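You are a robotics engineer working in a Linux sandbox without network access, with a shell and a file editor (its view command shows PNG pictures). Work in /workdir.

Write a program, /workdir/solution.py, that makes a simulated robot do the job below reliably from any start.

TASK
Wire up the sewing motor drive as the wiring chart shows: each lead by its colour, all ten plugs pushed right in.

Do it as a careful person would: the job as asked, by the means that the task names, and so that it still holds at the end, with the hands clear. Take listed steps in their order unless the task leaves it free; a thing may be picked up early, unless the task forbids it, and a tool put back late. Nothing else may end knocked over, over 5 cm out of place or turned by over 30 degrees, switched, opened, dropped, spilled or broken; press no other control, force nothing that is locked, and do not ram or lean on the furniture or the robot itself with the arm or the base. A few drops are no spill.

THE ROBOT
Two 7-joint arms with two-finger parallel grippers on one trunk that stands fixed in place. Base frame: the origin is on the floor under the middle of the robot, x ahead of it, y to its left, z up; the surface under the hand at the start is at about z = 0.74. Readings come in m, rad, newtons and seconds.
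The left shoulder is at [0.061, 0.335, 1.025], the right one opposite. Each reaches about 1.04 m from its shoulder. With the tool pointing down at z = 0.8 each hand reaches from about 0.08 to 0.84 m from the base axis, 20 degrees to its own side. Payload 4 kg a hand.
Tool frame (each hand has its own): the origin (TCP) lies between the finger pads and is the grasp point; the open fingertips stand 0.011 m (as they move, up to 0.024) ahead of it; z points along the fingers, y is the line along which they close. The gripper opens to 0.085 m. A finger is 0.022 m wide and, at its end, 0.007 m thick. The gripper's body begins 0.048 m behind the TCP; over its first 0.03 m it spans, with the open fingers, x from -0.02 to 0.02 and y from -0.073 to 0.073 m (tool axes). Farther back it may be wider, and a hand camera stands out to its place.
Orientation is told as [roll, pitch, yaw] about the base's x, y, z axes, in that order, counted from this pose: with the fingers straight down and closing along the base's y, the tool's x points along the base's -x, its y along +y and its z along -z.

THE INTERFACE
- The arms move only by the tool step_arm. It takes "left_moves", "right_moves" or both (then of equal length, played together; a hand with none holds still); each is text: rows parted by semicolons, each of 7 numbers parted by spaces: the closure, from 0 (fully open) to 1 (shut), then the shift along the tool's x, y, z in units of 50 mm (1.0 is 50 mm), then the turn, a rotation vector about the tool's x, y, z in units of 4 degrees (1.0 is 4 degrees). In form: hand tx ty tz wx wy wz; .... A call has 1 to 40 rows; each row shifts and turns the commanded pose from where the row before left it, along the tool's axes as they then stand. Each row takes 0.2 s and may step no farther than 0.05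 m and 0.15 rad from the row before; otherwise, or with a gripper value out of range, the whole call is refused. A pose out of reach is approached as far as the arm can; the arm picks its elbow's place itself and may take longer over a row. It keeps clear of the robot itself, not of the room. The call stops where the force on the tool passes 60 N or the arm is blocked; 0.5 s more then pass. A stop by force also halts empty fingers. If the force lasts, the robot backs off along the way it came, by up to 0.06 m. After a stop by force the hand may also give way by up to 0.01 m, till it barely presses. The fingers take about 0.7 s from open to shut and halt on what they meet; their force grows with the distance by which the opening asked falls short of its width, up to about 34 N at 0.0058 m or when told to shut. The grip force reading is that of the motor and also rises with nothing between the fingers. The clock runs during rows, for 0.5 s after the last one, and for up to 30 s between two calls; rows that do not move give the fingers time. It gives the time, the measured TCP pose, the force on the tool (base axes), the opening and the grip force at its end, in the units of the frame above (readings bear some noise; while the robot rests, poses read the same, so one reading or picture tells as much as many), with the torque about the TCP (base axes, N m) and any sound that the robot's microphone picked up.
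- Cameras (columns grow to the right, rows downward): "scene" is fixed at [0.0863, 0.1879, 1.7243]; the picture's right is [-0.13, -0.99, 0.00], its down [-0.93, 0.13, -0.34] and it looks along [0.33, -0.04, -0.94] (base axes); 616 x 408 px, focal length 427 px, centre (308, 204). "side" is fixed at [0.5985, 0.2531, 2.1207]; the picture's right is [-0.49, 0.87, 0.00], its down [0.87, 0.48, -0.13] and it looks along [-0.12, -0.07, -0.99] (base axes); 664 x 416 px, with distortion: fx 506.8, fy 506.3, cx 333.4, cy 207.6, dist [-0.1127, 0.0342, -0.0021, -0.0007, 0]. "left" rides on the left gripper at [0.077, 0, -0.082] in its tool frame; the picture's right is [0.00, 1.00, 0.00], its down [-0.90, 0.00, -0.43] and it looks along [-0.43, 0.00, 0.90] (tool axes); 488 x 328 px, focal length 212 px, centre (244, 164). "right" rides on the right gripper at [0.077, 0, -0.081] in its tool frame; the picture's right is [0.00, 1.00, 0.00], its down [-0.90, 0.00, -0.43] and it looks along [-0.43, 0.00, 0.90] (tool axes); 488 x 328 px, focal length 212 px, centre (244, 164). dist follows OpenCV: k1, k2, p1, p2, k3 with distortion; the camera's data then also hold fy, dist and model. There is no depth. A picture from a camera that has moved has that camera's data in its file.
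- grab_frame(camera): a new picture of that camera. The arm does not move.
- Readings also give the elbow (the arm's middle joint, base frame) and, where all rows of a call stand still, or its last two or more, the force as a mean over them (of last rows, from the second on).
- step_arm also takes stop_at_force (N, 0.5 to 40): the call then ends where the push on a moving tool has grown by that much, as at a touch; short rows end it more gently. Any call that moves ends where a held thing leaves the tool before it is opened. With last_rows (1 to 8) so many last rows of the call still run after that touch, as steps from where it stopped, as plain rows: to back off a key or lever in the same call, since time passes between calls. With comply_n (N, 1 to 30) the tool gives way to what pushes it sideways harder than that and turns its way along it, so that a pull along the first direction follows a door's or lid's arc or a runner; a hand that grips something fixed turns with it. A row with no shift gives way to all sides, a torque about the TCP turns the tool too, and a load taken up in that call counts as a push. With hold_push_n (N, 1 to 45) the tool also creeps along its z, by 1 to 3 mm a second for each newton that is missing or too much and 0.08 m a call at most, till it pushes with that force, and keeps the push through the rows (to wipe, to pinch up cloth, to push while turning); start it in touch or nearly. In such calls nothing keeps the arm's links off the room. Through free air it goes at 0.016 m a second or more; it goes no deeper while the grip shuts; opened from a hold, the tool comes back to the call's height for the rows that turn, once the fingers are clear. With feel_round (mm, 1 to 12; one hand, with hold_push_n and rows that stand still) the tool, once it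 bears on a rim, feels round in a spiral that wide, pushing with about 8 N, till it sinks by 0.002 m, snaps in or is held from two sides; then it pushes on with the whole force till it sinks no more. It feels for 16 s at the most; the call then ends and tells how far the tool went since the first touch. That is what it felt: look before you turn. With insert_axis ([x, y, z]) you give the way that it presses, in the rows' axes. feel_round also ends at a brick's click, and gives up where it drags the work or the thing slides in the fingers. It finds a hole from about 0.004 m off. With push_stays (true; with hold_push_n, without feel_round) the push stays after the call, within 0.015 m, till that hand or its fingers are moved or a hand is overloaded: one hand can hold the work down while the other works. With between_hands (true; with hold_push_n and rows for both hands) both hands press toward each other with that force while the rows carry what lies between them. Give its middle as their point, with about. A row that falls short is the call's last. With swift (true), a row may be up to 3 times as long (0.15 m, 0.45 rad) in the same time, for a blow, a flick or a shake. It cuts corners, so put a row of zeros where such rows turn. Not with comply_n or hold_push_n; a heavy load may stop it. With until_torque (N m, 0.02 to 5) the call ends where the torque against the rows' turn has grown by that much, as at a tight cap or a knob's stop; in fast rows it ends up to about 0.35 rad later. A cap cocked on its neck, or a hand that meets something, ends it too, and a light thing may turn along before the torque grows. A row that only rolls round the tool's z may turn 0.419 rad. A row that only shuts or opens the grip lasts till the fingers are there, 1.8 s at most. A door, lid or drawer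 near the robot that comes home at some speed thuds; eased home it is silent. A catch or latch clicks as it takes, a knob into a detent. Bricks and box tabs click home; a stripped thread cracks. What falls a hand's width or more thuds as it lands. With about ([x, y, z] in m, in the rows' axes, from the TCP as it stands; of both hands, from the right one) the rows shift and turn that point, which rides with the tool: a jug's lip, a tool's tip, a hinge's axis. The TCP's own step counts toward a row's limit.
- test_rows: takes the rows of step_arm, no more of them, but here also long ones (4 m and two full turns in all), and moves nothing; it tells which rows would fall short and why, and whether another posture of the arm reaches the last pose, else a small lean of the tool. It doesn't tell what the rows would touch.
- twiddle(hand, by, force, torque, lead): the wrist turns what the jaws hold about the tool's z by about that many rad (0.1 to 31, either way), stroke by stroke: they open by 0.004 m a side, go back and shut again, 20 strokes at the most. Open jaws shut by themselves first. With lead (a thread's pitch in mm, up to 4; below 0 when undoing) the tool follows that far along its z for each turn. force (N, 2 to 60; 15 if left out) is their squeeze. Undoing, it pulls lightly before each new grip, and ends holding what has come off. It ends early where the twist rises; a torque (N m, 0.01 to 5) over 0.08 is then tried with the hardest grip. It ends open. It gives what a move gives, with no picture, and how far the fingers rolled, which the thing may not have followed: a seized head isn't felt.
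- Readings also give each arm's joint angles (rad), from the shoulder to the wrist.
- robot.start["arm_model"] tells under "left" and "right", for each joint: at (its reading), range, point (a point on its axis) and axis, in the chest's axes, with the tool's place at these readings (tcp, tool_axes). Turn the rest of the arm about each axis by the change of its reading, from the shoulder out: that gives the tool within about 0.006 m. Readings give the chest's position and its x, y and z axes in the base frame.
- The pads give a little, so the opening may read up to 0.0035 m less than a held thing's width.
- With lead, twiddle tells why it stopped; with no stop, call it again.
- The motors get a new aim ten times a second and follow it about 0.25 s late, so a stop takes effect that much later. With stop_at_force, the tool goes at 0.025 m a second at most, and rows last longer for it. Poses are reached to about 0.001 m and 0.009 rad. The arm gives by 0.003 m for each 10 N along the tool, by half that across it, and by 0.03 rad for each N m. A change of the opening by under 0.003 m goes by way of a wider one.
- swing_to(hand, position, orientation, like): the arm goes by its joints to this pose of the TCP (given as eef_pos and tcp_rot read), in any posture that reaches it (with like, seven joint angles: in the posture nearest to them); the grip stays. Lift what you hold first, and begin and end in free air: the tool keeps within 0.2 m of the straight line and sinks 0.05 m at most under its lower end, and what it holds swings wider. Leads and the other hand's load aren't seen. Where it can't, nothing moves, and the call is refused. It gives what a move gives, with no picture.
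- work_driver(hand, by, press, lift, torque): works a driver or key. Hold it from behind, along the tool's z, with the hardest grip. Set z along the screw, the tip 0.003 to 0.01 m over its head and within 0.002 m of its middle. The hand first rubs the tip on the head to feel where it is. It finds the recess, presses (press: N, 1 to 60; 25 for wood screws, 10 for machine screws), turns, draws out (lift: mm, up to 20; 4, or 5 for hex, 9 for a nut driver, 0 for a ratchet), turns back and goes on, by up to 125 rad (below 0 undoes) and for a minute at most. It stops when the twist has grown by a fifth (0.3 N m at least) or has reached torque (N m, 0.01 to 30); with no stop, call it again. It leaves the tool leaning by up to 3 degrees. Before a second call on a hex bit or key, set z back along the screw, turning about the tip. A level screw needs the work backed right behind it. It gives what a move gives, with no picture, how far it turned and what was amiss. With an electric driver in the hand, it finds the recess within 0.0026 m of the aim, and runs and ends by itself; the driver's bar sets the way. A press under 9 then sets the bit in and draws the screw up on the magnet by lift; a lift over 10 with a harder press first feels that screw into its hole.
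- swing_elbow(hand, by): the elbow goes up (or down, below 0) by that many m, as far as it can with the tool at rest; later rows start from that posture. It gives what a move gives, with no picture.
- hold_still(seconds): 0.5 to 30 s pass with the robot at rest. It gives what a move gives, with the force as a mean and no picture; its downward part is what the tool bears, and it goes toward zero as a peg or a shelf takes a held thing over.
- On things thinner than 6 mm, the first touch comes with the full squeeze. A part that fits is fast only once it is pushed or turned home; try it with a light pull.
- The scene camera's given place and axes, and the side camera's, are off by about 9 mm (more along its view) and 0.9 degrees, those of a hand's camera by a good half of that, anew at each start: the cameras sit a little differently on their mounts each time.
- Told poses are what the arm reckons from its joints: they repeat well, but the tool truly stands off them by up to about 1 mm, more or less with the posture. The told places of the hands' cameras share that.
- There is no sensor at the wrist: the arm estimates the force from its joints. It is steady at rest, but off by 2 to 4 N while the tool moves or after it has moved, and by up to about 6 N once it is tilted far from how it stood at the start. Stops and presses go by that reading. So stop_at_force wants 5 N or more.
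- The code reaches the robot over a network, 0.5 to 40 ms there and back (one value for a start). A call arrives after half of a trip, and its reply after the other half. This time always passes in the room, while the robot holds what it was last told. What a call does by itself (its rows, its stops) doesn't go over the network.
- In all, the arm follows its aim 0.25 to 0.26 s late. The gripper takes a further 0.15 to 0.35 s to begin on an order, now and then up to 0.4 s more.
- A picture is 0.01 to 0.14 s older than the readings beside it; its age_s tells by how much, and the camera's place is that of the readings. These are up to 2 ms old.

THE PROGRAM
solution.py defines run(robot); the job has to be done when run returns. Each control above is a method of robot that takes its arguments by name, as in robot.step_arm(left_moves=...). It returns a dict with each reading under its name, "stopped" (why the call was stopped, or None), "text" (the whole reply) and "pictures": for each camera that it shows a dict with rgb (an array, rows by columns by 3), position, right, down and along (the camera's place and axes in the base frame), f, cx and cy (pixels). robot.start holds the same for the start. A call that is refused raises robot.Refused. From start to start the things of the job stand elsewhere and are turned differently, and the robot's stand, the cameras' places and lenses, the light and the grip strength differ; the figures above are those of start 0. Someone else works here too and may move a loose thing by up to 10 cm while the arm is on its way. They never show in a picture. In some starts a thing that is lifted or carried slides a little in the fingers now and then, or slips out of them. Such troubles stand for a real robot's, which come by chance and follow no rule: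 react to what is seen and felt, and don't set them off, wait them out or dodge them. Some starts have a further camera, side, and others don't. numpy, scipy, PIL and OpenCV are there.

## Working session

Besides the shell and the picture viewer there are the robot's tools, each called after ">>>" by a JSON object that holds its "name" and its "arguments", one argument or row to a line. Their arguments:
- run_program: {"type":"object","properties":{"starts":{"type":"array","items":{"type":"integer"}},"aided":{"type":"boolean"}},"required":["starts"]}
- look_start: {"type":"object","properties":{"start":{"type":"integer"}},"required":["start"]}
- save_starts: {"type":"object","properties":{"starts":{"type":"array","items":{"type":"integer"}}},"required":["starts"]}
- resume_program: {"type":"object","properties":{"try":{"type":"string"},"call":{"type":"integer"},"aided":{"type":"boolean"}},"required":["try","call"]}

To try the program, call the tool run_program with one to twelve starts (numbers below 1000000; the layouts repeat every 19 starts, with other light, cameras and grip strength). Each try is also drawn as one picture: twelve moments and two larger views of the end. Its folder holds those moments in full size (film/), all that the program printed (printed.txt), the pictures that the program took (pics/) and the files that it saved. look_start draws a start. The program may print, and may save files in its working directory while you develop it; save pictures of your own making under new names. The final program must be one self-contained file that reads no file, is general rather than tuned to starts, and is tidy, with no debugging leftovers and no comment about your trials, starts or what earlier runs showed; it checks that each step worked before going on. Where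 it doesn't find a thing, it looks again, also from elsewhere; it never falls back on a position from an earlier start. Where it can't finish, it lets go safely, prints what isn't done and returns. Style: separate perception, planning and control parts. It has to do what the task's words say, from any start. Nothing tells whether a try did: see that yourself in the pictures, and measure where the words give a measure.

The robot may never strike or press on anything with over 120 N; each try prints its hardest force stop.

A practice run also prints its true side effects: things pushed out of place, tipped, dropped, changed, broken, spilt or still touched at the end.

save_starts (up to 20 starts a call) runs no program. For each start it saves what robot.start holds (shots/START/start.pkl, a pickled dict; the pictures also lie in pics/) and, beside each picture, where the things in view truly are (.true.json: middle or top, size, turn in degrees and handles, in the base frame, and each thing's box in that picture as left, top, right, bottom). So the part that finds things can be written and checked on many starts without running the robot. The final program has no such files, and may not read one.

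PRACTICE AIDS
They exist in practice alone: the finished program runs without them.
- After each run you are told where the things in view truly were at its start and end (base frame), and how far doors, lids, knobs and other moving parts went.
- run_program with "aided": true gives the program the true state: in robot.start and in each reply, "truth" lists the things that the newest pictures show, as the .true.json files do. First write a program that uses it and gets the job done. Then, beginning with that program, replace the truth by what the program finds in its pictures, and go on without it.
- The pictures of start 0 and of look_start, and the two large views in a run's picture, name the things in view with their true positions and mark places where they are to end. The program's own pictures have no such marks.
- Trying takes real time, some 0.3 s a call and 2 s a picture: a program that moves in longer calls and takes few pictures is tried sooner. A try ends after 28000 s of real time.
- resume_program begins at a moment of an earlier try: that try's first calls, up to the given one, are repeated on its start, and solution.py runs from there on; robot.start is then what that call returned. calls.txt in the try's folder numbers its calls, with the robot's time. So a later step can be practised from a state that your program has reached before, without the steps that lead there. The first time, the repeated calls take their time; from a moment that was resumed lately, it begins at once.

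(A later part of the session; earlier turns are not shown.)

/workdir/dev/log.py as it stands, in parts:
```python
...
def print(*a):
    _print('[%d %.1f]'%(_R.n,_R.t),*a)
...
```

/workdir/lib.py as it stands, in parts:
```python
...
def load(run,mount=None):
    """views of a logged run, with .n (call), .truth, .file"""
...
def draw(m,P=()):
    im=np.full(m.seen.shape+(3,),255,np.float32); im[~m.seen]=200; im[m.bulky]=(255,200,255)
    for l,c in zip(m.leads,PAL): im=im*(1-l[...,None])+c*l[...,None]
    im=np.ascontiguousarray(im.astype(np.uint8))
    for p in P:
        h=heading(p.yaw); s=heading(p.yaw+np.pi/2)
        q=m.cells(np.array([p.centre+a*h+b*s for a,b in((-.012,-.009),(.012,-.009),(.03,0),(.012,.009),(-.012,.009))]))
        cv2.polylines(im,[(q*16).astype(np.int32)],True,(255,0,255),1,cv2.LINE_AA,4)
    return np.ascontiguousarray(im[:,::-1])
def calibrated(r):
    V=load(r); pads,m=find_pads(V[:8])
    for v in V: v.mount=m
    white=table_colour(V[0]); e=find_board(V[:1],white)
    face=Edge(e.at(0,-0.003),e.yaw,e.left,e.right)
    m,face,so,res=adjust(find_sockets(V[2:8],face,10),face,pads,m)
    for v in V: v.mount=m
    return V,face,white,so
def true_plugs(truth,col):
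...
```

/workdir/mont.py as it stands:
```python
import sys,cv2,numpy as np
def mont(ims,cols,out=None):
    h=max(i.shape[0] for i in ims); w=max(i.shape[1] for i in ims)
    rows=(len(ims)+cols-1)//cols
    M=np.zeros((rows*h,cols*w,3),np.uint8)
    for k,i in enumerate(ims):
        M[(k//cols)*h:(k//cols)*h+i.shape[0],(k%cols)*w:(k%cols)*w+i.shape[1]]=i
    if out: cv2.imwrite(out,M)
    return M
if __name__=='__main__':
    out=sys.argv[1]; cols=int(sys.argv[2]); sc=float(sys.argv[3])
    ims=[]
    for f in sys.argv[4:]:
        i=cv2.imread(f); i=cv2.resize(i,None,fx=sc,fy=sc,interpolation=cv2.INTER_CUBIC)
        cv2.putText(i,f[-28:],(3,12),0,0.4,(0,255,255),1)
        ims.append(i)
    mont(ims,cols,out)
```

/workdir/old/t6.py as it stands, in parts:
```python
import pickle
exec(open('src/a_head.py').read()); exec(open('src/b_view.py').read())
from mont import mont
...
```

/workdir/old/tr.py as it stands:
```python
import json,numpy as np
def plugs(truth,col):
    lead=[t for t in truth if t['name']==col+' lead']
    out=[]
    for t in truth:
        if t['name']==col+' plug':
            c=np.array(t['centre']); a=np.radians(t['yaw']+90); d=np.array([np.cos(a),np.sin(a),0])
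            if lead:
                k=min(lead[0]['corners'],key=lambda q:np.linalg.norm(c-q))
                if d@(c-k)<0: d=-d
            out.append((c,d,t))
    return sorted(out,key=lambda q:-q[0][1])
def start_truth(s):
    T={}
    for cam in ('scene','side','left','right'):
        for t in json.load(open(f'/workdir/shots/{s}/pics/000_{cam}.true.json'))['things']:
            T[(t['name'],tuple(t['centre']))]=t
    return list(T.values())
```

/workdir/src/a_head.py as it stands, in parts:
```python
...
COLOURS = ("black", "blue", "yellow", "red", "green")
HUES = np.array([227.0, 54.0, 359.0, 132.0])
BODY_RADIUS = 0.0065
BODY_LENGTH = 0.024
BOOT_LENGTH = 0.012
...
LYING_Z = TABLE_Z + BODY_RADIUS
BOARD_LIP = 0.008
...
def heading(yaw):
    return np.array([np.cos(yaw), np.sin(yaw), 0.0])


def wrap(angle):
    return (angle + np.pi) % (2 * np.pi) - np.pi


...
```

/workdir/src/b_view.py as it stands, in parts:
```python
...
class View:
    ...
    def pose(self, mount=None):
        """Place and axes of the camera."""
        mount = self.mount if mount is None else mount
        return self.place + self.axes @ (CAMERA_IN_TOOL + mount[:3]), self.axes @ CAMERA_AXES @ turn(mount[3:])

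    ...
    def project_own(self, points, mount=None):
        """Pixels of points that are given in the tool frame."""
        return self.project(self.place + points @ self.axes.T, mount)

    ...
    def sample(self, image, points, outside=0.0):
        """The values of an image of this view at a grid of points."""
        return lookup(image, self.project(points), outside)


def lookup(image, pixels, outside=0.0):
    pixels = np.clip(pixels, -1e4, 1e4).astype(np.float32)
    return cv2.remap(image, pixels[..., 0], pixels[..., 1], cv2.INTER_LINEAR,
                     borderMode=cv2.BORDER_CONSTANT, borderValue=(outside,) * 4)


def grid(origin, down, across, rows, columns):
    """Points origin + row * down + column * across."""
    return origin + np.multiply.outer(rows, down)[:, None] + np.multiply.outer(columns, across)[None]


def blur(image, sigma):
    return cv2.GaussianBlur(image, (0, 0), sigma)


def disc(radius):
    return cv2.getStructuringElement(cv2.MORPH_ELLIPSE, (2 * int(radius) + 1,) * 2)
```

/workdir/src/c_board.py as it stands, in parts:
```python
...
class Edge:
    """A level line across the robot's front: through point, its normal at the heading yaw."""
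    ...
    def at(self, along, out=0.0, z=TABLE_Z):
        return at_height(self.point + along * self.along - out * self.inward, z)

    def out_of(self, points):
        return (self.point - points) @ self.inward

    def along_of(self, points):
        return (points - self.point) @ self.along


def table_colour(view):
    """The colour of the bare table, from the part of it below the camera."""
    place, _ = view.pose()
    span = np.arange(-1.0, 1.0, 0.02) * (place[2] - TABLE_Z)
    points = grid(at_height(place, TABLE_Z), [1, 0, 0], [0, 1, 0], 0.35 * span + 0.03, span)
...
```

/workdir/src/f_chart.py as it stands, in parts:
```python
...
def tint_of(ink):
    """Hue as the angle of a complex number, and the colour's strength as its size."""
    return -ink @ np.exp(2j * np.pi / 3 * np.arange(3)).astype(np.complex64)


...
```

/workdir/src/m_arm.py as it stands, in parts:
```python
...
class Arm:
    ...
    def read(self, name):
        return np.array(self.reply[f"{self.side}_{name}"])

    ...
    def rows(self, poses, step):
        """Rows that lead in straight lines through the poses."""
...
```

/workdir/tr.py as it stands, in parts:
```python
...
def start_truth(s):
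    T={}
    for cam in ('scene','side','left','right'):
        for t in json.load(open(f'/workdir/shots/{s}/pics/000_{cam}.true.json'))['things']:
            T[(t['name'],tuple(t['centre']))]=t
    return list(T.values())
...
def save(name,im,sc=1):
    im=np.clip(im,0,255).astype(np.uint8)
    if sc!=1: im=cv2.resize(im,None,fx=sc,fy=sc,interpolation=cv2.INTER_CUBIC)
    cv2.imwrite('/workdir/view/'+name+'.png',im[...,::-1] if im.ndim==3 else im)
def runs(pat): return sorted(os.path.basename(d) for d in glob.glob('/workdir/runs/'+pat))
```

View /workdir/view/b.png

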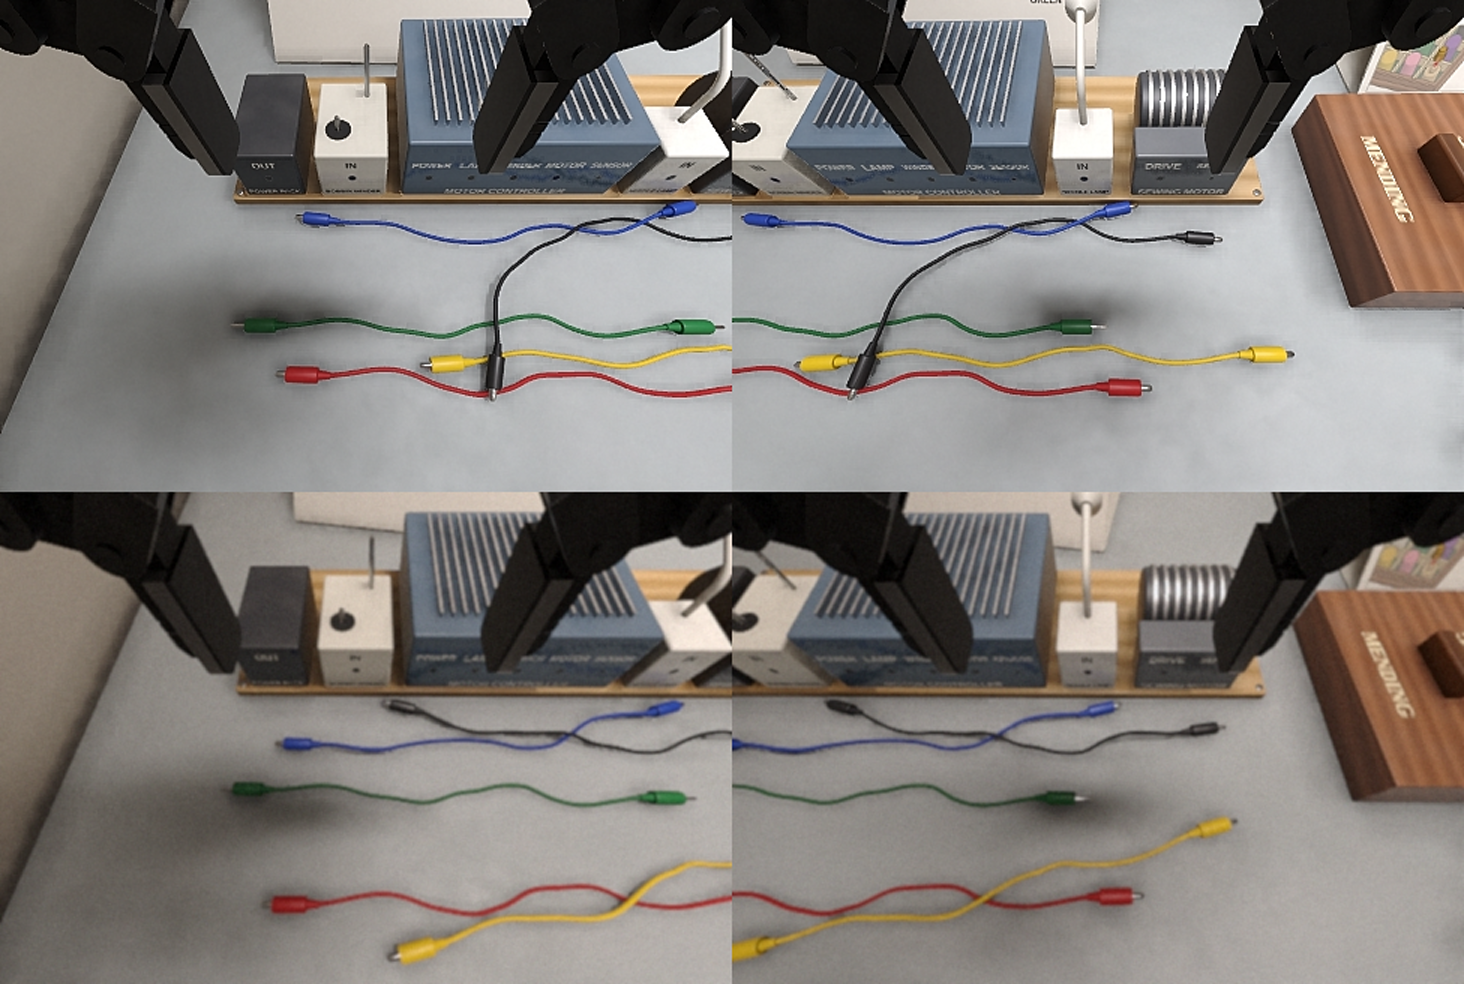

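```bash
cd /workdir && ls shots | tr '\n' ' '; python3 -c "
from lib import *
T=start_truth(0)
for t in T:
    if 'plug' not in t['name'] and 'lead' not in t['name']: print({k:v for k,v in t.items() if k not in('box',)})
print([t for t in T if t['name']=='red lead'])
" | cut -c1-330
```

```text
0 1 10 11 12 13 14 15 16 17 18 19 2 20 21 22 23 24 25 26 27 28 29 3 30 31 32 33 34 35 36 37 38 4 5 6 7 8 9 {'name': 'case lid', 'centre': [0.5, -0.305, 0.776], 'size': [0.216, 0.156, 0.073], 'yaw': -180.0, 'tilt': 0, 'foot_top_z': [0.74, 0.813], 'handles': [[0.5, -0.305, 0.803]]}
[{'name': 'red lead', 'centre': [0.333, 0.253, 0.742], 'corners': [[0.293, 0.092, 0.746], [0.293, 0.092, 0.746], [0.373, 0.414, 0.746], [0.373, 0.414, 0.746]], 'top_z': 0.746, 'box': [308, 56, 469, 105]}]
```

```bash
cd /workdir && ls -la old runs/005_start0 | head -40; grep -n "feel_round" -r old | head; grep -n -i "snap" runs/005_start0/printed.txt | head -8 | cut -c1-700
```

```text
old:
total 52
drwxr-xr-x  2 agent agent 4096 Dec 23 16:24 .
drwxr-xr-x 11 agent agent 4096 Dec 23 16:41 ..
-rw-r--r--  1 agent agent 1706 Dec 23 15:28 base.py
-rw-r--r--  1 agent agent 1947 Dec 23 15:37 base2.py
-rw-r--r--  1 agent agent 2363 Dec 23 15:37 kin.py
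-rw-r--r--  1 agent agent 2176 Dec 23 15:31 t1.py
-rw-r--r--  1 agent agent 1087 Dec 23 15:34 t2.py
-rw-r--r--  1 agent agent  713 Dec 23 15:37 t3.py
-rw-r--r--  1 agent agent  785 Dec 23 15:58 t4.py
-rw-r--r--  1 agent agent  449 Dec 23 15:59 t5.py
-rw-r--r--  1 agent agent  940 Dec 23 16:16 t6.py
-rw-r--r--  1 agent agent  625 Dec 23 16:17 t7.py
-rw-r--r--  1 agent agent  719 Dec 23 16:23 tr.py

runs/005_start0:
total 1432
drwxr-xr-x  4 agent agent    4096 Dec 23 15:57 .
drwxr-xr-x 21 agent agent    4096 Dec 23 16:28 ..
-rw-r--r--  1 agent agent    7469 Jan  1  1970 calls.txt
drwxr-xr-x  2 agent agent    4096 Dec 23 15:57 film
-rw-r--r--  1 agent agent 1400375 Jan  1  1970 film.png
drwxr-xr-x  2 agent agent    4096 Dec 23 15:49 pics
-rw-r--r--  1 agent agent   23890 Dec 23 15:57 printed.txt
-rw-r--r--  1 agent agent    8514 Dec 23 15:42 solution.py
4:31.5 l go [0.499 0.08  0.802] err [-12.8   0.4  -1.4] [ 5. 21.  3.] F [-23.1, 5.5, 7.4] w 0.0127 33.6 [ 1.1  0.9  0.9  1.8  2.3 -0.8  0.2]  heard: snap
14:53.4 l go [0.499 0.08  0.8  ] err [-11.6   0.4  -1.3] [ 0. 32. -2.] F [-20.0, 3.2, 6.4] w 0.0127 34.1 [ 1.1  0.9  0.9  1.8  2.3 -0.8  0.2]  heard: snap
19:64.3 l go [0.499 0.082 0.802] err [-11.8  -1.4  -2.3] [-1. 29. -5.] F [-17.5, 0.8, -0.3] w 0.0127 34.0 [ 1.1  0.9  0.9  1.8  2.3 -0.8  0.2]  heard: snap
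74:236.5 l go [0.499 0.16  0.802] err [-13.7   0.6  -1.7] [-0. 14.  5.] F [-2.0, 2.4, -2.4] w 0.0127 33.9 [ 1.   0.8  0.9  1.9  2.3 -0.7  0.4] stopped in row 10 (left hand): the force on the tool changed by as much as was asked; the commanded pose now lies on the row's line, as far along as the tool got heard: snap stopped in row 10 (left hand): the force on the tool changed by as much as was asked; the commanded pose now lies on the row's line, as far along as the tool got
79:249.0 l go [0.499 0.16  0.804] err [-13.4   0.5  -2.9] [ 0. 28. -4.] F [-22.1, 2.8, 0.6] w 0.0127 33.3 [ 1.   0.8  0.9  1.9  2.3 -0.7  0.4]  heard: snap
84:261.6 l go [0.499 0.16  0.8  ] err [-13.2   0.4  -0.2] [-4. 12.  3.] F [-4.2, -0.8, 3.2] w 0.0127 33.6 [ 1.   0.8  0.8  1.9  2.3 -0.7  0.4] stopped in row 10 (left hand): the force on the tool changed by as much as was asked; the commanded pose now lies on the row's line, as far along as the tool got heard: snap stopped in row 10 (left hand): the force on the tool changed by as much as was asked; the commanded pose now lies on the row's line, as far along as the tool got
89:272.7 l go [0.499 0.162 0.802] err [-12.8  -1.4  -1.7] [-5. 27. -1.] F [-20.9, 0.2, 7.2] w 0.0127 33.5 [ 1.   0.8  0.8  1.9  2.3 -0.7  0.4]  heard: snap
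94:284.0 l go [0.499 0.158 0.802] err [-13.1   2.3  -1.8] [2. 7. 2.] F [-3.2, 5.2, 0.5] w 0.0127 33.8 [ 1.   0.8  0.8  1.9  2.3 -0.7  0.4] stopped in row 10 (left hand): the force on the tool changed by as much as was asked; the commanded pose now lies on the row's line, as far along as the tool got heard: snap stopped in row 10 (left hand): the force on the tool changed by as much as was asked; the commanded pose now lies on the row's line, as far along as the tool got
```

```bash
cd /workdir && sed -n '/^def run/,$p' runs/005_start0/solution.py | head -90; grep -i "felt\|sank\|feel" runs/005_start0/printed.txt | cut -c100-520 | head -6
```

```text
def run(robot):
    L=Arm2(robot,'left'); Rr=Arm2(robot,'right')
    tilt=np.radians(8)
    Rr.go([0.35,-0.4,1.05],down(0,0))
    L.swing([0.42,0.3,1.02],down(0,0))
    X=np.array([1.,0,0])
    quiet=L.say; 
    for col,S,half in (('green',np.array([0.5045,0.0795,0.7835]),0.025),('blue',np.array([0.5045,0.1595,0.7835]),0.023)):
        L.say=lambda *a:None
        L.go([0.40,0.25,0.92],down(0,0),grip=0.7)
        tr=robot.grab_frame(camera='left')['truth']
        c,d=plugs(tr,col)[0]
        G=np.array([0,0,0.019])
        R=down(np.arctan2(d[1],d[0]),tilt)
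        g=c+(0.020-half)*d; g[2]=0.7465
        L.go(g-R@G+[0,0,0.05],R,grip=0.72)
        L.go(g-R@G,R,step=0.01)
        L.go(g-R@G,R,grip=1)
        L.go(g-R@G+[0,0,0.07],R,step=0.015)
        ahead=2*half-0.020
        def true(r):
            t=[t for t in r['truth'] if t['name']==col+' plug']
            t=min(t,key=lambda t:np.linalg.norm(t['centre']-L.p))
            return t['centre'],t['tilt'],'inhand',((t['centre']-L.p)@L.R*1000).round(1)
        R=down(0,tilt)
        L.go(S-(ahead+0.02)*X-R@G+[0,0,0.03],R,step=0.02)
        robot.grab_frame(camera='left')
        for dy,dz,pitch,mode in [(0,0,0,0),(0,.002,0,0),(0,-.002,0,0),(.002,0,0,0),(-.002,0,0,0),(0,.003,0,0),(0,-.003,0,0),(.003,0,0,0),(-.003,0,0,0),(0,0,6,0),(0,.004,0,1),(.003,-.003,0,1),(0,0,12,0),(0,0,-5,0)]:
            R=down(0,tilt+np.radians(pitch)); a=down(0,np.radians(pitch))@[-1,0,0]
            P=S+[0,dy,dz]-ahead*a-R@G
            L.go(P-0.004*X,R,step=0.01); r=L.go(P-0.004*X,R)
            print('TEST',col,dy,dz,pitch,mode,true(r))
            L.say=quiet
            if mode==0:
                L.go(P+(2*half-0.046+0.0095+0.014)*X,R,step=0.003,stop_at_force=24)
            else:
                L.play([[1,0,0,0,0,0,0]]*3,hold_push_n=20,feel_round=6,insert_axis=list(R.T@X)); L.say('feel')
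            print('     ',true(L.last))
            L.say=lambda *a:None
            L.last=robot.hold_still(seconds=0.5)
            L.say=quiet; L.say('still'); L.say=lambda *a:None
            # find where the command stands: back off, read
            L.cmd=(L.p,L.R)
            F=[]
            for k in range(8):
                L.play([[1,*(L.R.T@X*-0.004/0.05),0,0,0]]); F.append((L.last['left_ft_force'][0],round(L.p[0],4)))
            print('     pull',F)
            L.cmd=(L.p,L.R)
        L.go(L.p+[-0.04,0,0.0],down(0,tilt)); L.go(L.p*[1,1,0]+[0,0,0.768],down(0,tilt),step=0.01); L.go(L.p,L.R,grip=0.7); L.go(L.p+[0,0,0.08],L.R)
 1.2  0.8  0.9  1.8  2.3 -0.8  0.1]  the left tool went since the first touch: [0.0001, -0.002, 0.0065]
8 [ 1.1  0.8  0.9  1.8  2.3 -0.8  0.1]  the left tool went since the first touch: [0.0, -0.0015, 0.0064]
5 [ 0.9  0.8  0.8  1.9  2.4 -0.7  0.3] stopped in row 3 (left hand): it sank and bears again, or is held from two sides; the commanded pose is now the measured one the left tool went since the first touch: [0.0102, 0.0003, -0.0042] heard: snap stopped in row 3 (left hand): it sank and bears again, or is held from two sides; the commanded pose is now the measured one
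 33.6 [ 0.9  0.7  0.8  1.9  2.4 -0.7  0.3] stopped in row 3 (left hand): it sank and bears again, or is held from two sides; the commanded pose is now the measured one the left tool went since the first touch: [0.01, -0.0025, 0.0025] heard: snap stopped in row 3 (left hand): it sank and bears again, or is held from two sides; the commanded pose is now the measured one
```

```bash
cd /workdir && cat > src/g_leads.py <<'EOF'


# ------------------------------------------------------------------ perception: the leads on the table

@dataclass
class Plug:
    """A plug that lies on the table: the middle of its body and the heading of its pin."""
    colour: int
    centre: np.ndarray
    yaw: float
    score: float


def ramp(values, none, full):
    return np.clip((values - none) / (full - none), 0, 1)


def patch(along, across, step=0.0015):
    """Points that cover two stripes, mirrored about an axis, as (along, across) rows."""
    one, other = (np.linspace(low, high, int((high - low) / step) + 2) for low, high in (along, across))
    return np.stack(np.meshgrid(one, np.r_[other, -other]), -1).reshape(-1, 2)


PLUG_PATTERN = [(patch((-0.0105, 0.0105), (0.001, 0.0055)), 0.75),
                (patch((-0.0300, -0.014), (0.0005, 0.0015)), 0.25),
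                (patch((-0.0120, 0.0120), (0.0085, 0.0105)), -0.4),
                (patch((-0.0260, -0.016), (0.0060, 0.0080)), -0.2),
                (patch((0.01400, 0.0190), (0.0040, 0.0065)), -0.2),
                (patch((0.02700, 0.0340), (0.0005, 0.0030)), -0.2)]


def lead_layers(flat, seen):
    """A layer for each colour, from 0 to 1, of a picture of the table in which bare table is white."""
    light = cv2.dilate(blur(flat.min(2), 1.0), disc(15))
    ground = blur(cv2.erode(np.where(seen, light, 9).astype(np.float32), disc(15)).clip(0.05, 1.5), 2.0)
    ink = (1 - flat / ground[..., None]) * seen[..., None]
    depth = cv2.morphologyEx(ink.max(2), cv2.MORPH_CLOSE, disc(1))
    solid = ramp(depth / np.maximum(cv2.dilate(blur(depth, 1.0), disc(5)), 0.35), 0.45, 0.75)
    mean = blur(ink * solid[..., None], 1.3) / (blur(solid, 1.3)[..., None] + 1e-4)
    pure = mean / np.clip(mean.max(2, keepdims=True) / 0.75, 0.3, 1.0)
    tint = tint_of(pure) / np.maximum(1 - pure.min(2), 0.25)
    layers = [ramp(np.abs(tint), 0.25, 0.12) * ramp(1 - flat.max(2) / ground, 0.15, 0.35)]
    for hue in np.radians(HUES):
        layers.append(ramp(np.abs(tint), 0.1, 0.22) * ramp(np.abs(np.angle(tint * np.exp(-1j * hue))), 0.6, 0.35))
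    return np.array(layers) * solid


class Map:
    """The table in front of the board, in cells of a millimetre, each as the nearest view shows it.

    leads holds a layer for each colour; bulky marks large things.
    """
    CELL = 0.001

    def __init__(self, face, white):
        self.face, self.white = face, white
        self.corner = face.at(face.right - 0.13, 0.0, LYING_Z)
        self.points = grid(self.corner, -face.inward, face.along,
                           np.arange(0, 0.3, self.CELL), np.arange(0, face.left - face.right + 0.25, self.CELL))
        self.distance = np.full(self.points.shape[:2], np.inf)
        self.leads = np.zeros((len(COLOURS), *self.distance.shape), np.float32)
        self.bulky = np.zeros(self.distance.shape, bool)
        self.seen = self.anything = None

    def add(self, view):
        open_part = np.ones(view.rgb.shape[:2], np.float32)
        open_part[int(view.project_own(np.array([0.011, 0.0, 0.011]))[1]) - 4:] = 0
        open_part[:, :2] = open_part[:, -2:] = open_part[:2] = 0
        seen = (view.sample(open_part, self.points) > 0.99) & ~self.face.on_board(self.points)
        flat = view.sample(view.rgb / self.white, self.points) * seen[..., None]
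        tinted = np.abs(tint_of(flat)) > 0.25 * np.maximum(flat.max(2), 0.1)
        bulky = cv2.dilate(cv2.morphologyEx(tinted.astype(np.uint8), cv2.MORPH_OPEN, disc(14)), disc(4)) > 0
        distance = np.where(seen, np.linalg.norm(self.points - view.pose()[0], axis=2), np.inf)
        nearer = distance < self.distance
        self.leads[:, nearer] = (lead_layers(flat, seen) * ~bulky)[:, nearer]
        self.bulky[nearer], self.distance[nearer] = bulky[nearer], distance[nearer]
        self.seen, self.anything = np.isfinite(self.distance), self.leads.max(0)

    def cells(self, points):
        return (points - self.corner) @ np.array([self.face.along, -self.face.inward]).T / self.CELL

    def under(self, layer, pattern, centres, yaws, outside=0.0):
        """A layer's values under a pattern of (along, across) rows, a row of values for each pose."""
        yaws = np.atleast_1d(yaws)[:, None] - self.face.yaw
        along, across = pattern.T / self.CELL
        offsets = np.stack([along * np.sin(yaws) + across * np.cos(yaws),
                            across * np.sin(yaws) - along * np.cos(yaws)], -1)
        return lookup(layer.astype(np.float32), self.cells(np.atleast_2d(centres))[:, None] + offsets, outside)

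    def plugs(self, colour):
        """What looks like a plug of that colour, the likeliest first."""
        own = self.leads[colour]
        maybe_hidden = np.maximum(own, 0.4 * np.maximum(self.anything, ~self.seen))
        thick = blur(own, 4.0)
        found = []
        for row, column in np.argwhere((thick == ndimage.maximum_filter(thick, 21)) & (thick > 0.5)):
            centre, yaw = self.points[row, column], 0.0
            for shift, twists in ((0.003, np.arange(-180, 180, 15)), (0.001, np.arange(-9, 10, 3)),
                                  (0.0004, np.arange(-3, 4))):
                ahead, aside, turned = (each.ravel() for each in np.meshgrid(np.arange(-2, 3), np.arange(-2, 3), twists))
                centres, yaws = centre + shift * np.c_[ahead, aside, 0 * ahead], yaw + np.radians(turned)
                scores = sum(weight * self.under(maybe_hidden if weight > 0 else own, pattern, centres, yaws).mean(1)
                             for pattern, weight in PLUG_PATTERN)
                centre, yaw = centres[scores.argmax()], yaws[scores.argmax()]
            found.append(Plug(colour, centre, wrap(yaw), scores.max()))
        plugs = []
        for plug in sorted(found, key=lambda each: -each.score):
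            if plug.score > 0.5 and all(np.linalg.norm(plug.centre - other.centre) > 0.012 for other in plugs):
                plugs.append(plug)
        return plugs

    def cable(self, plug, length):
        """Points along the plug's cable, 5 mm apart, and the heading toward the plug at each."""
        probe = np.c_[-np.arange(0.002, 0.02, 0.002), np.zeros(9)]
        own = np.maximum(blur(self.leads[plug.colour], 1.0), 0.4 * self.anything)
        bends = np.radians(np.arange(-24, 25, 3))
        points, yaws = [plug.centre - (BODY_LENGTH / 2 + BOOT_LENGTH) * heading(plug.yaw)], [plug.yaw]
        while len(points) < length / 0.005:
            scores = self.under(own, probe, points[-1], yaws[-1] + bends).mean(1) - 0.3 * bends ** 2
            if scores.max() < 0.25:
                break
            yaws.append(yaws[-1] + bends[scores.argmax()])
            points.append(points[-1] - 0.005 * heading(yaws[-1]))
        return np.array(points), ndimage.uniform_filter1d(np.array(yaws), 3)
EOF
python3 - <<'EOF'
import re
s=open('/workdir/src/c_board.py').read()
s=s.replace('''        return (points - self.point) @ self.along

''','''        return (points - self.point) @ self.along

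    def on_board(self, points):
        along = self.along_of(points)
        return (self.out_of(points) < BOARD_LIP) & (along > self.right - 0.01) & (along < self.left + 0.01)

''')
open('/workdir/src/c_board.py','w').write(s)
s=open('/workdir/lib.py').read()
s=s.replace('''    return np.ascontiguousarray(im[:,::-1])''','''        pts,_=m.cable(p,0.2); 
        for q in m.cells(pts)[::2]: cv2.circle(im,(int(q[0]*16),int(q[1]*16)),16,(0,255,255),-1,cv2.LINE_AA,4)
    return np.ascontiguousarray(im[:,::-1])''')
open('/workdir/lib.py','w').write(s)
EOF
cat > t5.py <<'EOF'
from lib import *
import time
ims=[]
C=pickle.load(open('cal2.pkl','rb')) if os.path.exists('cal2.pkl') else {}
for r in runs('008*'):
    if r not in C:
        V,face,white,so=calibrated(r); C[r]=(V[0].mount,face.__dict__,white,so)
    mo,fd,white,so=C[r]; face=Edge(**fd); V=load(r,mo)
    E=[];extra=[];found=set();t=time.time()
    m=Map(face,white)
    for v in V[8:10]: m.add(v)
    P=[p for c in range(5) for p in m.plugs(c)]
    for p in P:
        T=true_plugs(V[0].truth+V[8].truth+V[9].truth,COLOURS[p.colour]); c,y=min(T,key=lambda q:np.linalg.norm(q[0]-p.centre))
        d=p.centre-c
        if np.linalg.norm(d)>0.01: extra.append((COLOURS[p.colour],p.centre.round(3)[:2],round(float(p.score),2)))
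        else: E.append((d@heading(y)*1000,d@heading(y+np.pi/2)*1000,np.degrees(wrap(p.yaw-y)),p.score*100)); found.add(tuple(c))
    if r[9:] in sys.argv: ims.append(draw(m,P))
    E=np.array(E)
    print(r,len(found),E.mean(0).round(1),E.std(0).round(1),np.abs(E[:,:3]).max(0).round(1),E[:,3].min().round(),extra,round(time.time()-t,1))
pickle.dump(C,open('cal2.pkl','wb'))
save('a',mont(ims,2))
EOF
python3 t5.py 10 30 28 23 2 8 7 6
```

```text
008_start10 9 [ 0.3  0.2  0.5 92.9] [1.  1.3 2.  6.2] [1.7 1.8 3.4] 79.0 [('blue', array([ 0.538, -0.11 ]), 0.7), ('blue', array([ 0.518, -0.014]), 0.59), ('blue', array([ 0.528, -0.075]), 0.58), ('yellow', array([0.392, 0.107]), 0.56), ('yellow', array([ 0.435, -0.104]), 0.56), ('red', array([0.365, 0.106]), 0.5)] 0.6
008_start19 10 [-0.2  0.3  1.5 90.6] [0.5 2.4 1.2 5.8] [1.1 3.4 3.1] 80.0 [('yellow', array([0.335, 0.108]), 0.53), ('yellow', array([0.337, 0.078]), 0.5), ('green', array([0.397, 0.149]), 0.6), ('green', array([0.391, 0.259]), 0.55)] 0.5
008_start2 10 [ 0.6  0.2  0.9 92.4] [0.5 0.4 1.5 4.1] [1.5 0.7 4. ] 84.0 [('blue', array([ 0.466, -0.093]), 0.69), ('blue', array([ 0.448, -0.04 ]), 0.64), ('blue', array([ 0.454, -0.055]), 0.58), ('blue', array([ 0.442, -0.02 ]), 0.57)] 0.6
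008_start20 10 [ 0.8  0.3  0.9 92.8] [0.5 0.6 1.9 4.5] [1.6 1.  5.9] 84.0 [('yellow', array([ 0.432, -0.089]), 0.73), ('yellow', array([0.436, 0.259]), 0.69), ('yellow', array([ 0.432, -0.063]), 0.67)] 0.5
008_start23 10 [-1.2 -0.1  1.1 89.3] [1.6 1.  1.9 5.1] [5.6 1.5 5. ] 79.0 [('yellow', array([0.554, 0.001]), 0.52), ('yellow', array([ 0.512, -0.014]), 0.52), ('yellow', array([0.53 , 0.269]), 0.51), ('red', array([0.551, 0.01 ]), 0.6)] 0.6
008_start28 10 [-0.2 -0.7  0.6 87.7] [1.1 0.7 1.6 7.6] [2.7 2.  2.9] 70.0 [('blue', array([ 0.51, -0.04]), 0.74), ('blue', array([ 0.473, -0.1  ]), 0.59)] 0.5
008_start3 10 [-0.4  0.3  1.6 90.7] [2.3 0.6 1.9 7.9] [6.5 1.5 5.3] 71.0 [('yellow', array([ 0.399, -0.084]), 0.5), ('green', array([0.451, 0.034]), 0.58)] 0.5
008_start30 10 [-0.6  0.5  0.8 91.2] [0.8 1.4 1.4 8. ] [1.5 2.9 3. ] 71.0 [('black', array([0.479, 0.155]), 0.56), ('black', array([0.456, 0.026]), 0.56), ('blue', array([0.451, 0.007]), 0.66), ('blue', array([0.45 , 0.096]), 0.65), ('blue', array([0.437, 0.209]), 0.57), ('blue', array([ 0.475, -0.047]), 0.55), ('yellow', array([ 0.379, -0.085]), 0.59), ('yellow', array([ 0.308, -0.001]), 0.52)] 0.6
008_start5 10 [ 0.5  0.   0.9 92.7] [1.  0.8 1.1 3.9] [2.3 1.7 2.3] 85.0 [('yellow', array([ 0.385, -0.031]), 0.55), ('yellow', array([0.393, 0.09 ]), 0.51)] 0.5
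008_start6 10 [-0.2  0.1  1.7 91. ] [1.1 0.5 1.  7.1] [2.7 0.9 3.1] 76.0 [('yellow', array([ 0.359, -0.015]), 0.55), ('green', array([0.406, 0.025]), 0.61), ('green', array([0.4  , 0.074]), 0.59)] 0.5
008_start7 10 [-0.1  0.2  1.7 92.4] [1.7 0.9 2.  9.4] [3.8 1.8 5.6] 73.0 [('black', array([0.528, 0.133]), 0.57), ('blue', array([0.53 , 0.142]), 0.58)] 0.5
008_start8 9 [-0.2  0.3  0.8 91.9] [0.9 1.1 0.8 8.1] [1.7 1.7 2.5] 73.0 [('blue', array([ 0.524, -0.072]), 0.66), ('green', array([0.455, 0.026]), 0.6)] 0.6
```

View /workdir/view/a.png

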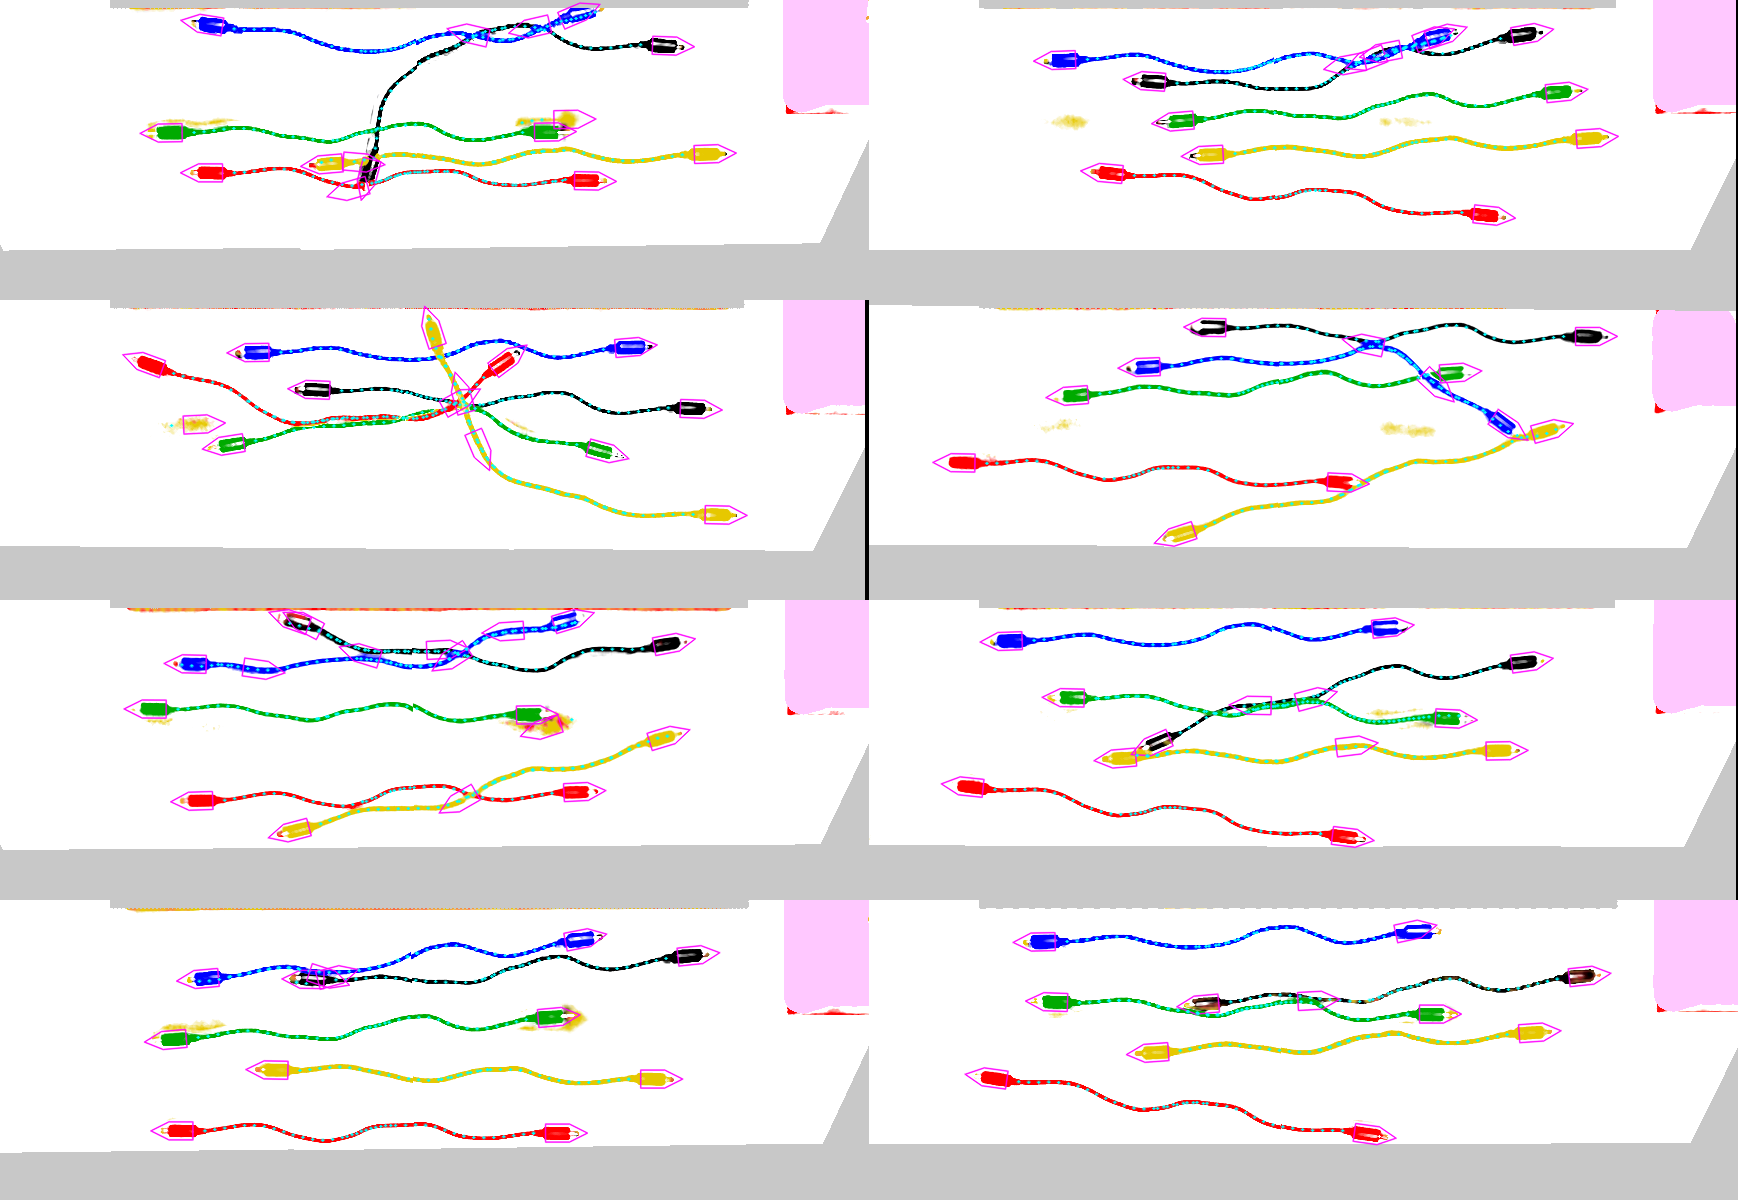

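```bash
cd /workdir && python3 - <<'EOF'
s=open('src/g_leads.py').read()
a=s.index('PLUG_PATTERN ='); b=s.index('class Map')
s=s[:a]+'''PLUG_PATTERN = [(patch((-0.0105, 0.0105), (0.0035, 0.0055), 0.001), 0.6),
                (patch((-0.0110, 0.0110), (0.0010, 0.0020)), 0.2),
                (patch((-0.0300, -0.014), (0.0005, 0.0015)), 0.2),
                (patch((-0.0120, 0.0120), (0.0085, 0.0105)), -0.4),
                (patch((-0.0260, -0.016), (0.0065, 0.0085)), -0.2),
                (patch((0.01400, 0.0190), (0.0040, 0.0065)), -0.25),
                (patch((0.02600, 0.0360), (0.0005, 0.0035)), -0.3)]


def lead_layers(flat, seen):
    """A layer for each colour, from 0 to 1, of a picture of the table in which bare table is white."""
    light = cv2.dilate(blur(flat, 1.0), disc(13))
    ground = blur(cv2.erode(np.where(seen[..., None], light, 9).astype(np.float32), disc(13)).clip(0.05, 1.5), 2.0)
    ink = (1 - flat / ground) * seen[..., None]
    depth = ink.max(2)
    solid = ramp(depth / np.maximum(cv2.dilate(blur(depth, 1.0), disc(5)), 0.45), 0.45, 0.75)
    mean = blur(ink * solid[..., None], 1.3) / (blur(solid, 1.3)[..., None] + 1e-4)
    pure = mean / np.clip(mean.max(2, keepdims=True) / 0.75, 0.3, 1.0)
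    tint = tint_of(pure) / np.maximum(1 - pure.min(2), 0.3)
    layers = [ramp(np.abs(tint), 0.6 * least, 1.3 * least)
              * ramp(np.abs(np.angle(tint * np.exp(-1j * np.radians(hue)))), 0.55, 0.35)
              for hue, least in zip(HUES, LEAST_TINTS)]
    black = (1 - np.max(layers, 0)) * ramp(ink.min(2), 0.2, 0.4) * ramp(np.abs(tint), 0.4, 0.25)
    return np.array([cv2.morphologyEx(layer * solid, cv2.MORPH_CLOSE, disc(2)) for layer in (black, *layers)])


'''+s[b:]
open('src/g_leads.py','w').write(s)
s=open('src/a_head.py').read()
s=s.replace("BODY_RADIUS =","LEAST_TINTS = (0.25, 0.42, 0.42, 0.16)\nBODY_RADIUS =")
open('src/a_head.py','w').write(s)
EOF
python3 t5.py 10 30 28 23 2 8 7 6
```

```text
008_start10 10 [ 0.1 -0.1  0.4 95.8] [1.1 1.3 2.1 5.8] [1.7 1.8 4.3] 80.0 [('blue', array([ 0.528, -0.075]), 0.52)] 0.7
008_start19 10 [-0.1  0.2  1.3 95.4] [0.7 2.4 1.3 2.2] [1.4 3.4 3.1] 90.0 [('green', array([0.398, 0.149]), 0.58)] 0.6
008_start2 10 [ 0.4  0.3  1.2 97.8] [0.5 0.4 1.2 0.9] [1.2 0.9 4. ] 96.0 [('blue', array([ 0.448, -0.04 ]), 0.56), ('blue', array([ 0.452, -0.063]), 0.5)] 0.6
008_start20 10 [ 0.9  0.3  1.  98.1] [0.5 0.6 1.6 1.6] [1.6 1.4 4.9] 94.0 [('blue', array([ 0.447, -0.377]), 0.58)] 0.6
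008_start23 10 [-0.8 -0.1  1.2 97.7] [0.5 1.1 1.4 1. ] [1.8 1.5 3. ] 96.0 [('yellow', array([ 0.55 , -0.004]), 0.52), ('red', array([0.551, 0.011]), 0.5)] 0.6
008_start28 10 [-0.4 -0.7  0.6 92.8] [1.1 0.8 1.7 5.9] [2.9 2.4 2.9] 78.0 [('blue', array([ 0.509, -0.038]), 0.65)] 0.6
008_start3 10 [-0.1  0.4  1.5 96.6] [1.3 0.6 1.5 1.9] [2.7 1.5 3.3] 93.0 [('green', array([0.448, 0.02 ]), 0.53)] 0.6
008_start30 10 [-0.6  0.4  0.5 93.8] [0.7 1.3 1.2 4.9] [1.4 2.4 2. ] 81.0 [('black', array([0.458, 0.023]), 0.51), ('blue', array([0.451, 0.098]), 0.6), ('blue', array([0.448, 0.004]), 0.54), ('blue', array([0.431, 0.2  ]), 0.5)] 0.7
008_start5 10 [ 0.3  0.1  1.1 98.5] [0.7 0.7 1.2 0.6] [1.9 1.3 2.9] 97.0 [('blue', array([ 0.397, -0.323]), 0.58), ('blue', array([ 0.397, -0.341]), 0.57), ('yellow', array([ 0.385, -0.033]), 0.56)] 0.6
008_start6 10 [-0.1  0.2  1.5 96.3] [0.7 0.5 1.1 2.1] [1.1 0.9 3.1] 92.0 [('green', array([0.407, 0.025]), 0.53), ('green', array([0.402, 0.068]), 0.53)] 0.6
008_start7 10 [ 0.9  0.2  1.4 97.6] [1.5 1.  1.6 3.2] [4.4 2.1 3.6] 88.0 [] 0.6
008_start8 10 [ 0.   0.4  0.6 98.2] [0.8 1.  0.8 0.9] [1.7 1.7 2.3] 96.0 [('green', array([0.453, 0.021]), 0.52)] 0.6
```

View /workdir/view/a.png

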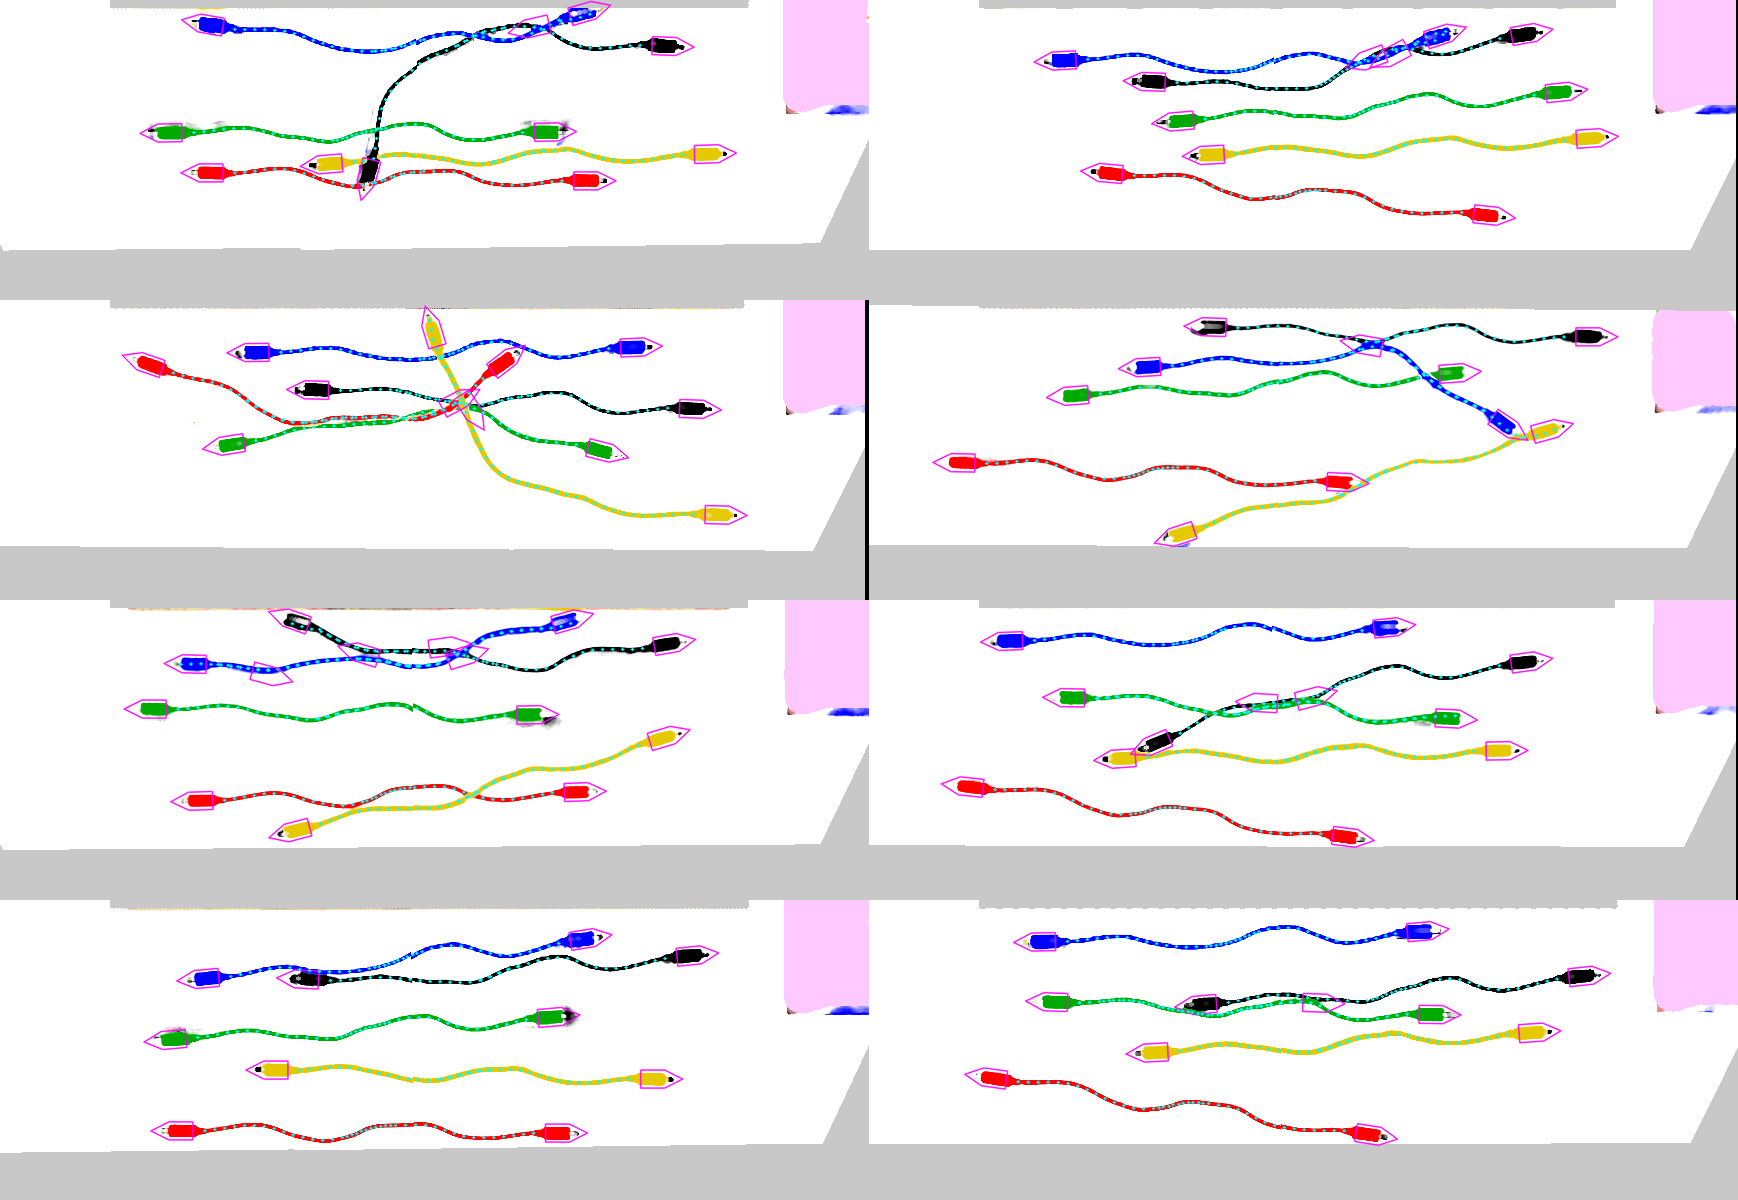

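```bash
cd /workdir && python3 -c "
import pickle
L=pickle.load(open('runs/008_start10/log.pkl','rb'))
for n,name,k,e in L[:6]: print(n,name,list(e['pictures']),len(e.get('truth',[])))
e=L[0][3]; print(e.keys()); print(e['text'][:900])
print([t for t in L[-1][3]['truth'] if 'plug' in t['name']][:2])
"; cat runs/008_start10/calls.txt | head -5 | cut -c1-200
```

```text
1 step_arm [] 16
2 swing_to [] 16
3 grab_frame ['left'] 16
4 step_arm [] 16
5 grab_frame ['left'] 16
6 step_arm [] 16
dict_keys(['stopped', 'text', 'time_s', 'left_eef_pos', 'left_tcp_rot', 'left_ft_force', 'left_wrist_torque', 'left_gripper_width', 'left_grip_force', 'left_joint angles', 'left_elbow', 'right_eef_pos', 'right_tcp_rot', 'right_ft_force', 'right_wrist_torque', 'right_gripper_width', 'right_grip_force', 'right_joint angles', 'right_elbow', "right joints allow a turn about the tool's z of", 'chest position', 'chest axes', 'truth', 'pictures'])
time_s: 4.0
left_eef_pos: [0.4187, 0.1885, 1.1272]
left_tcp_rot: [-0.002, -0.002, 0.002]
left_ft_force: [0.6, -1.3, -1.2]
left_wrist_torque: [0.02, 0.18, 0.01]
left_gripper_width: 0.0853
left_grip_force: 0.0
left_joint angles: [0.061, 0.192, -0.393, 1.4, 0.072, 1.562, 2.693]
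left_elbow: [0.1379, 0.331, 1.4381]
right_eef_pos: [0.3003, -0.5194, 1.0498]
right_tcp_rot: [0.001, 0.0, 0.002]
right_ft_force: [-2.1, 0.4, -0.2]
right_wrist_torque: [-0.08, -0.31, -0.03]
right_gripper_width: 0.0853
right_grip_force: 0.1
right_joint angles: [-1.796, 0.66, -1.864, 1.813, 0.625, 1.553, 2.99]
right_elbow: [-0.01, -0.574, 1.361]
right joints allow a turn about the tool's z of: [6.283, -0.524]
chest position: [0.0, 0.0001, 1.025]
chest axes: [[1.0, 0.0, 0.0], [0.0, 1.0, 0.0], [0.0, 0.0, 1.0]]
[{'name': 'black plug', 'centre': [0.385, 0.094, 0.749], 'size': [0.013, 0.013, 0.046], 'yaw': 174.0, 'tilt': 82, 'foot_top_z': [0.739, 0.759]}, {'name': 'black plug', 'centre': [0.51, -0.199, 0.746], 'size': [0.013, 0.013, 0.046], 'yaw': 176.0, 'tilt': 90, 'foot_top_z': [0.739, 0.753]}]
1 4.0 s step_arm
2 16.8 s swing_to
3 16.9 s grab_frame
4 19.4 s step_arm
5 19.4 s grab_frame
```

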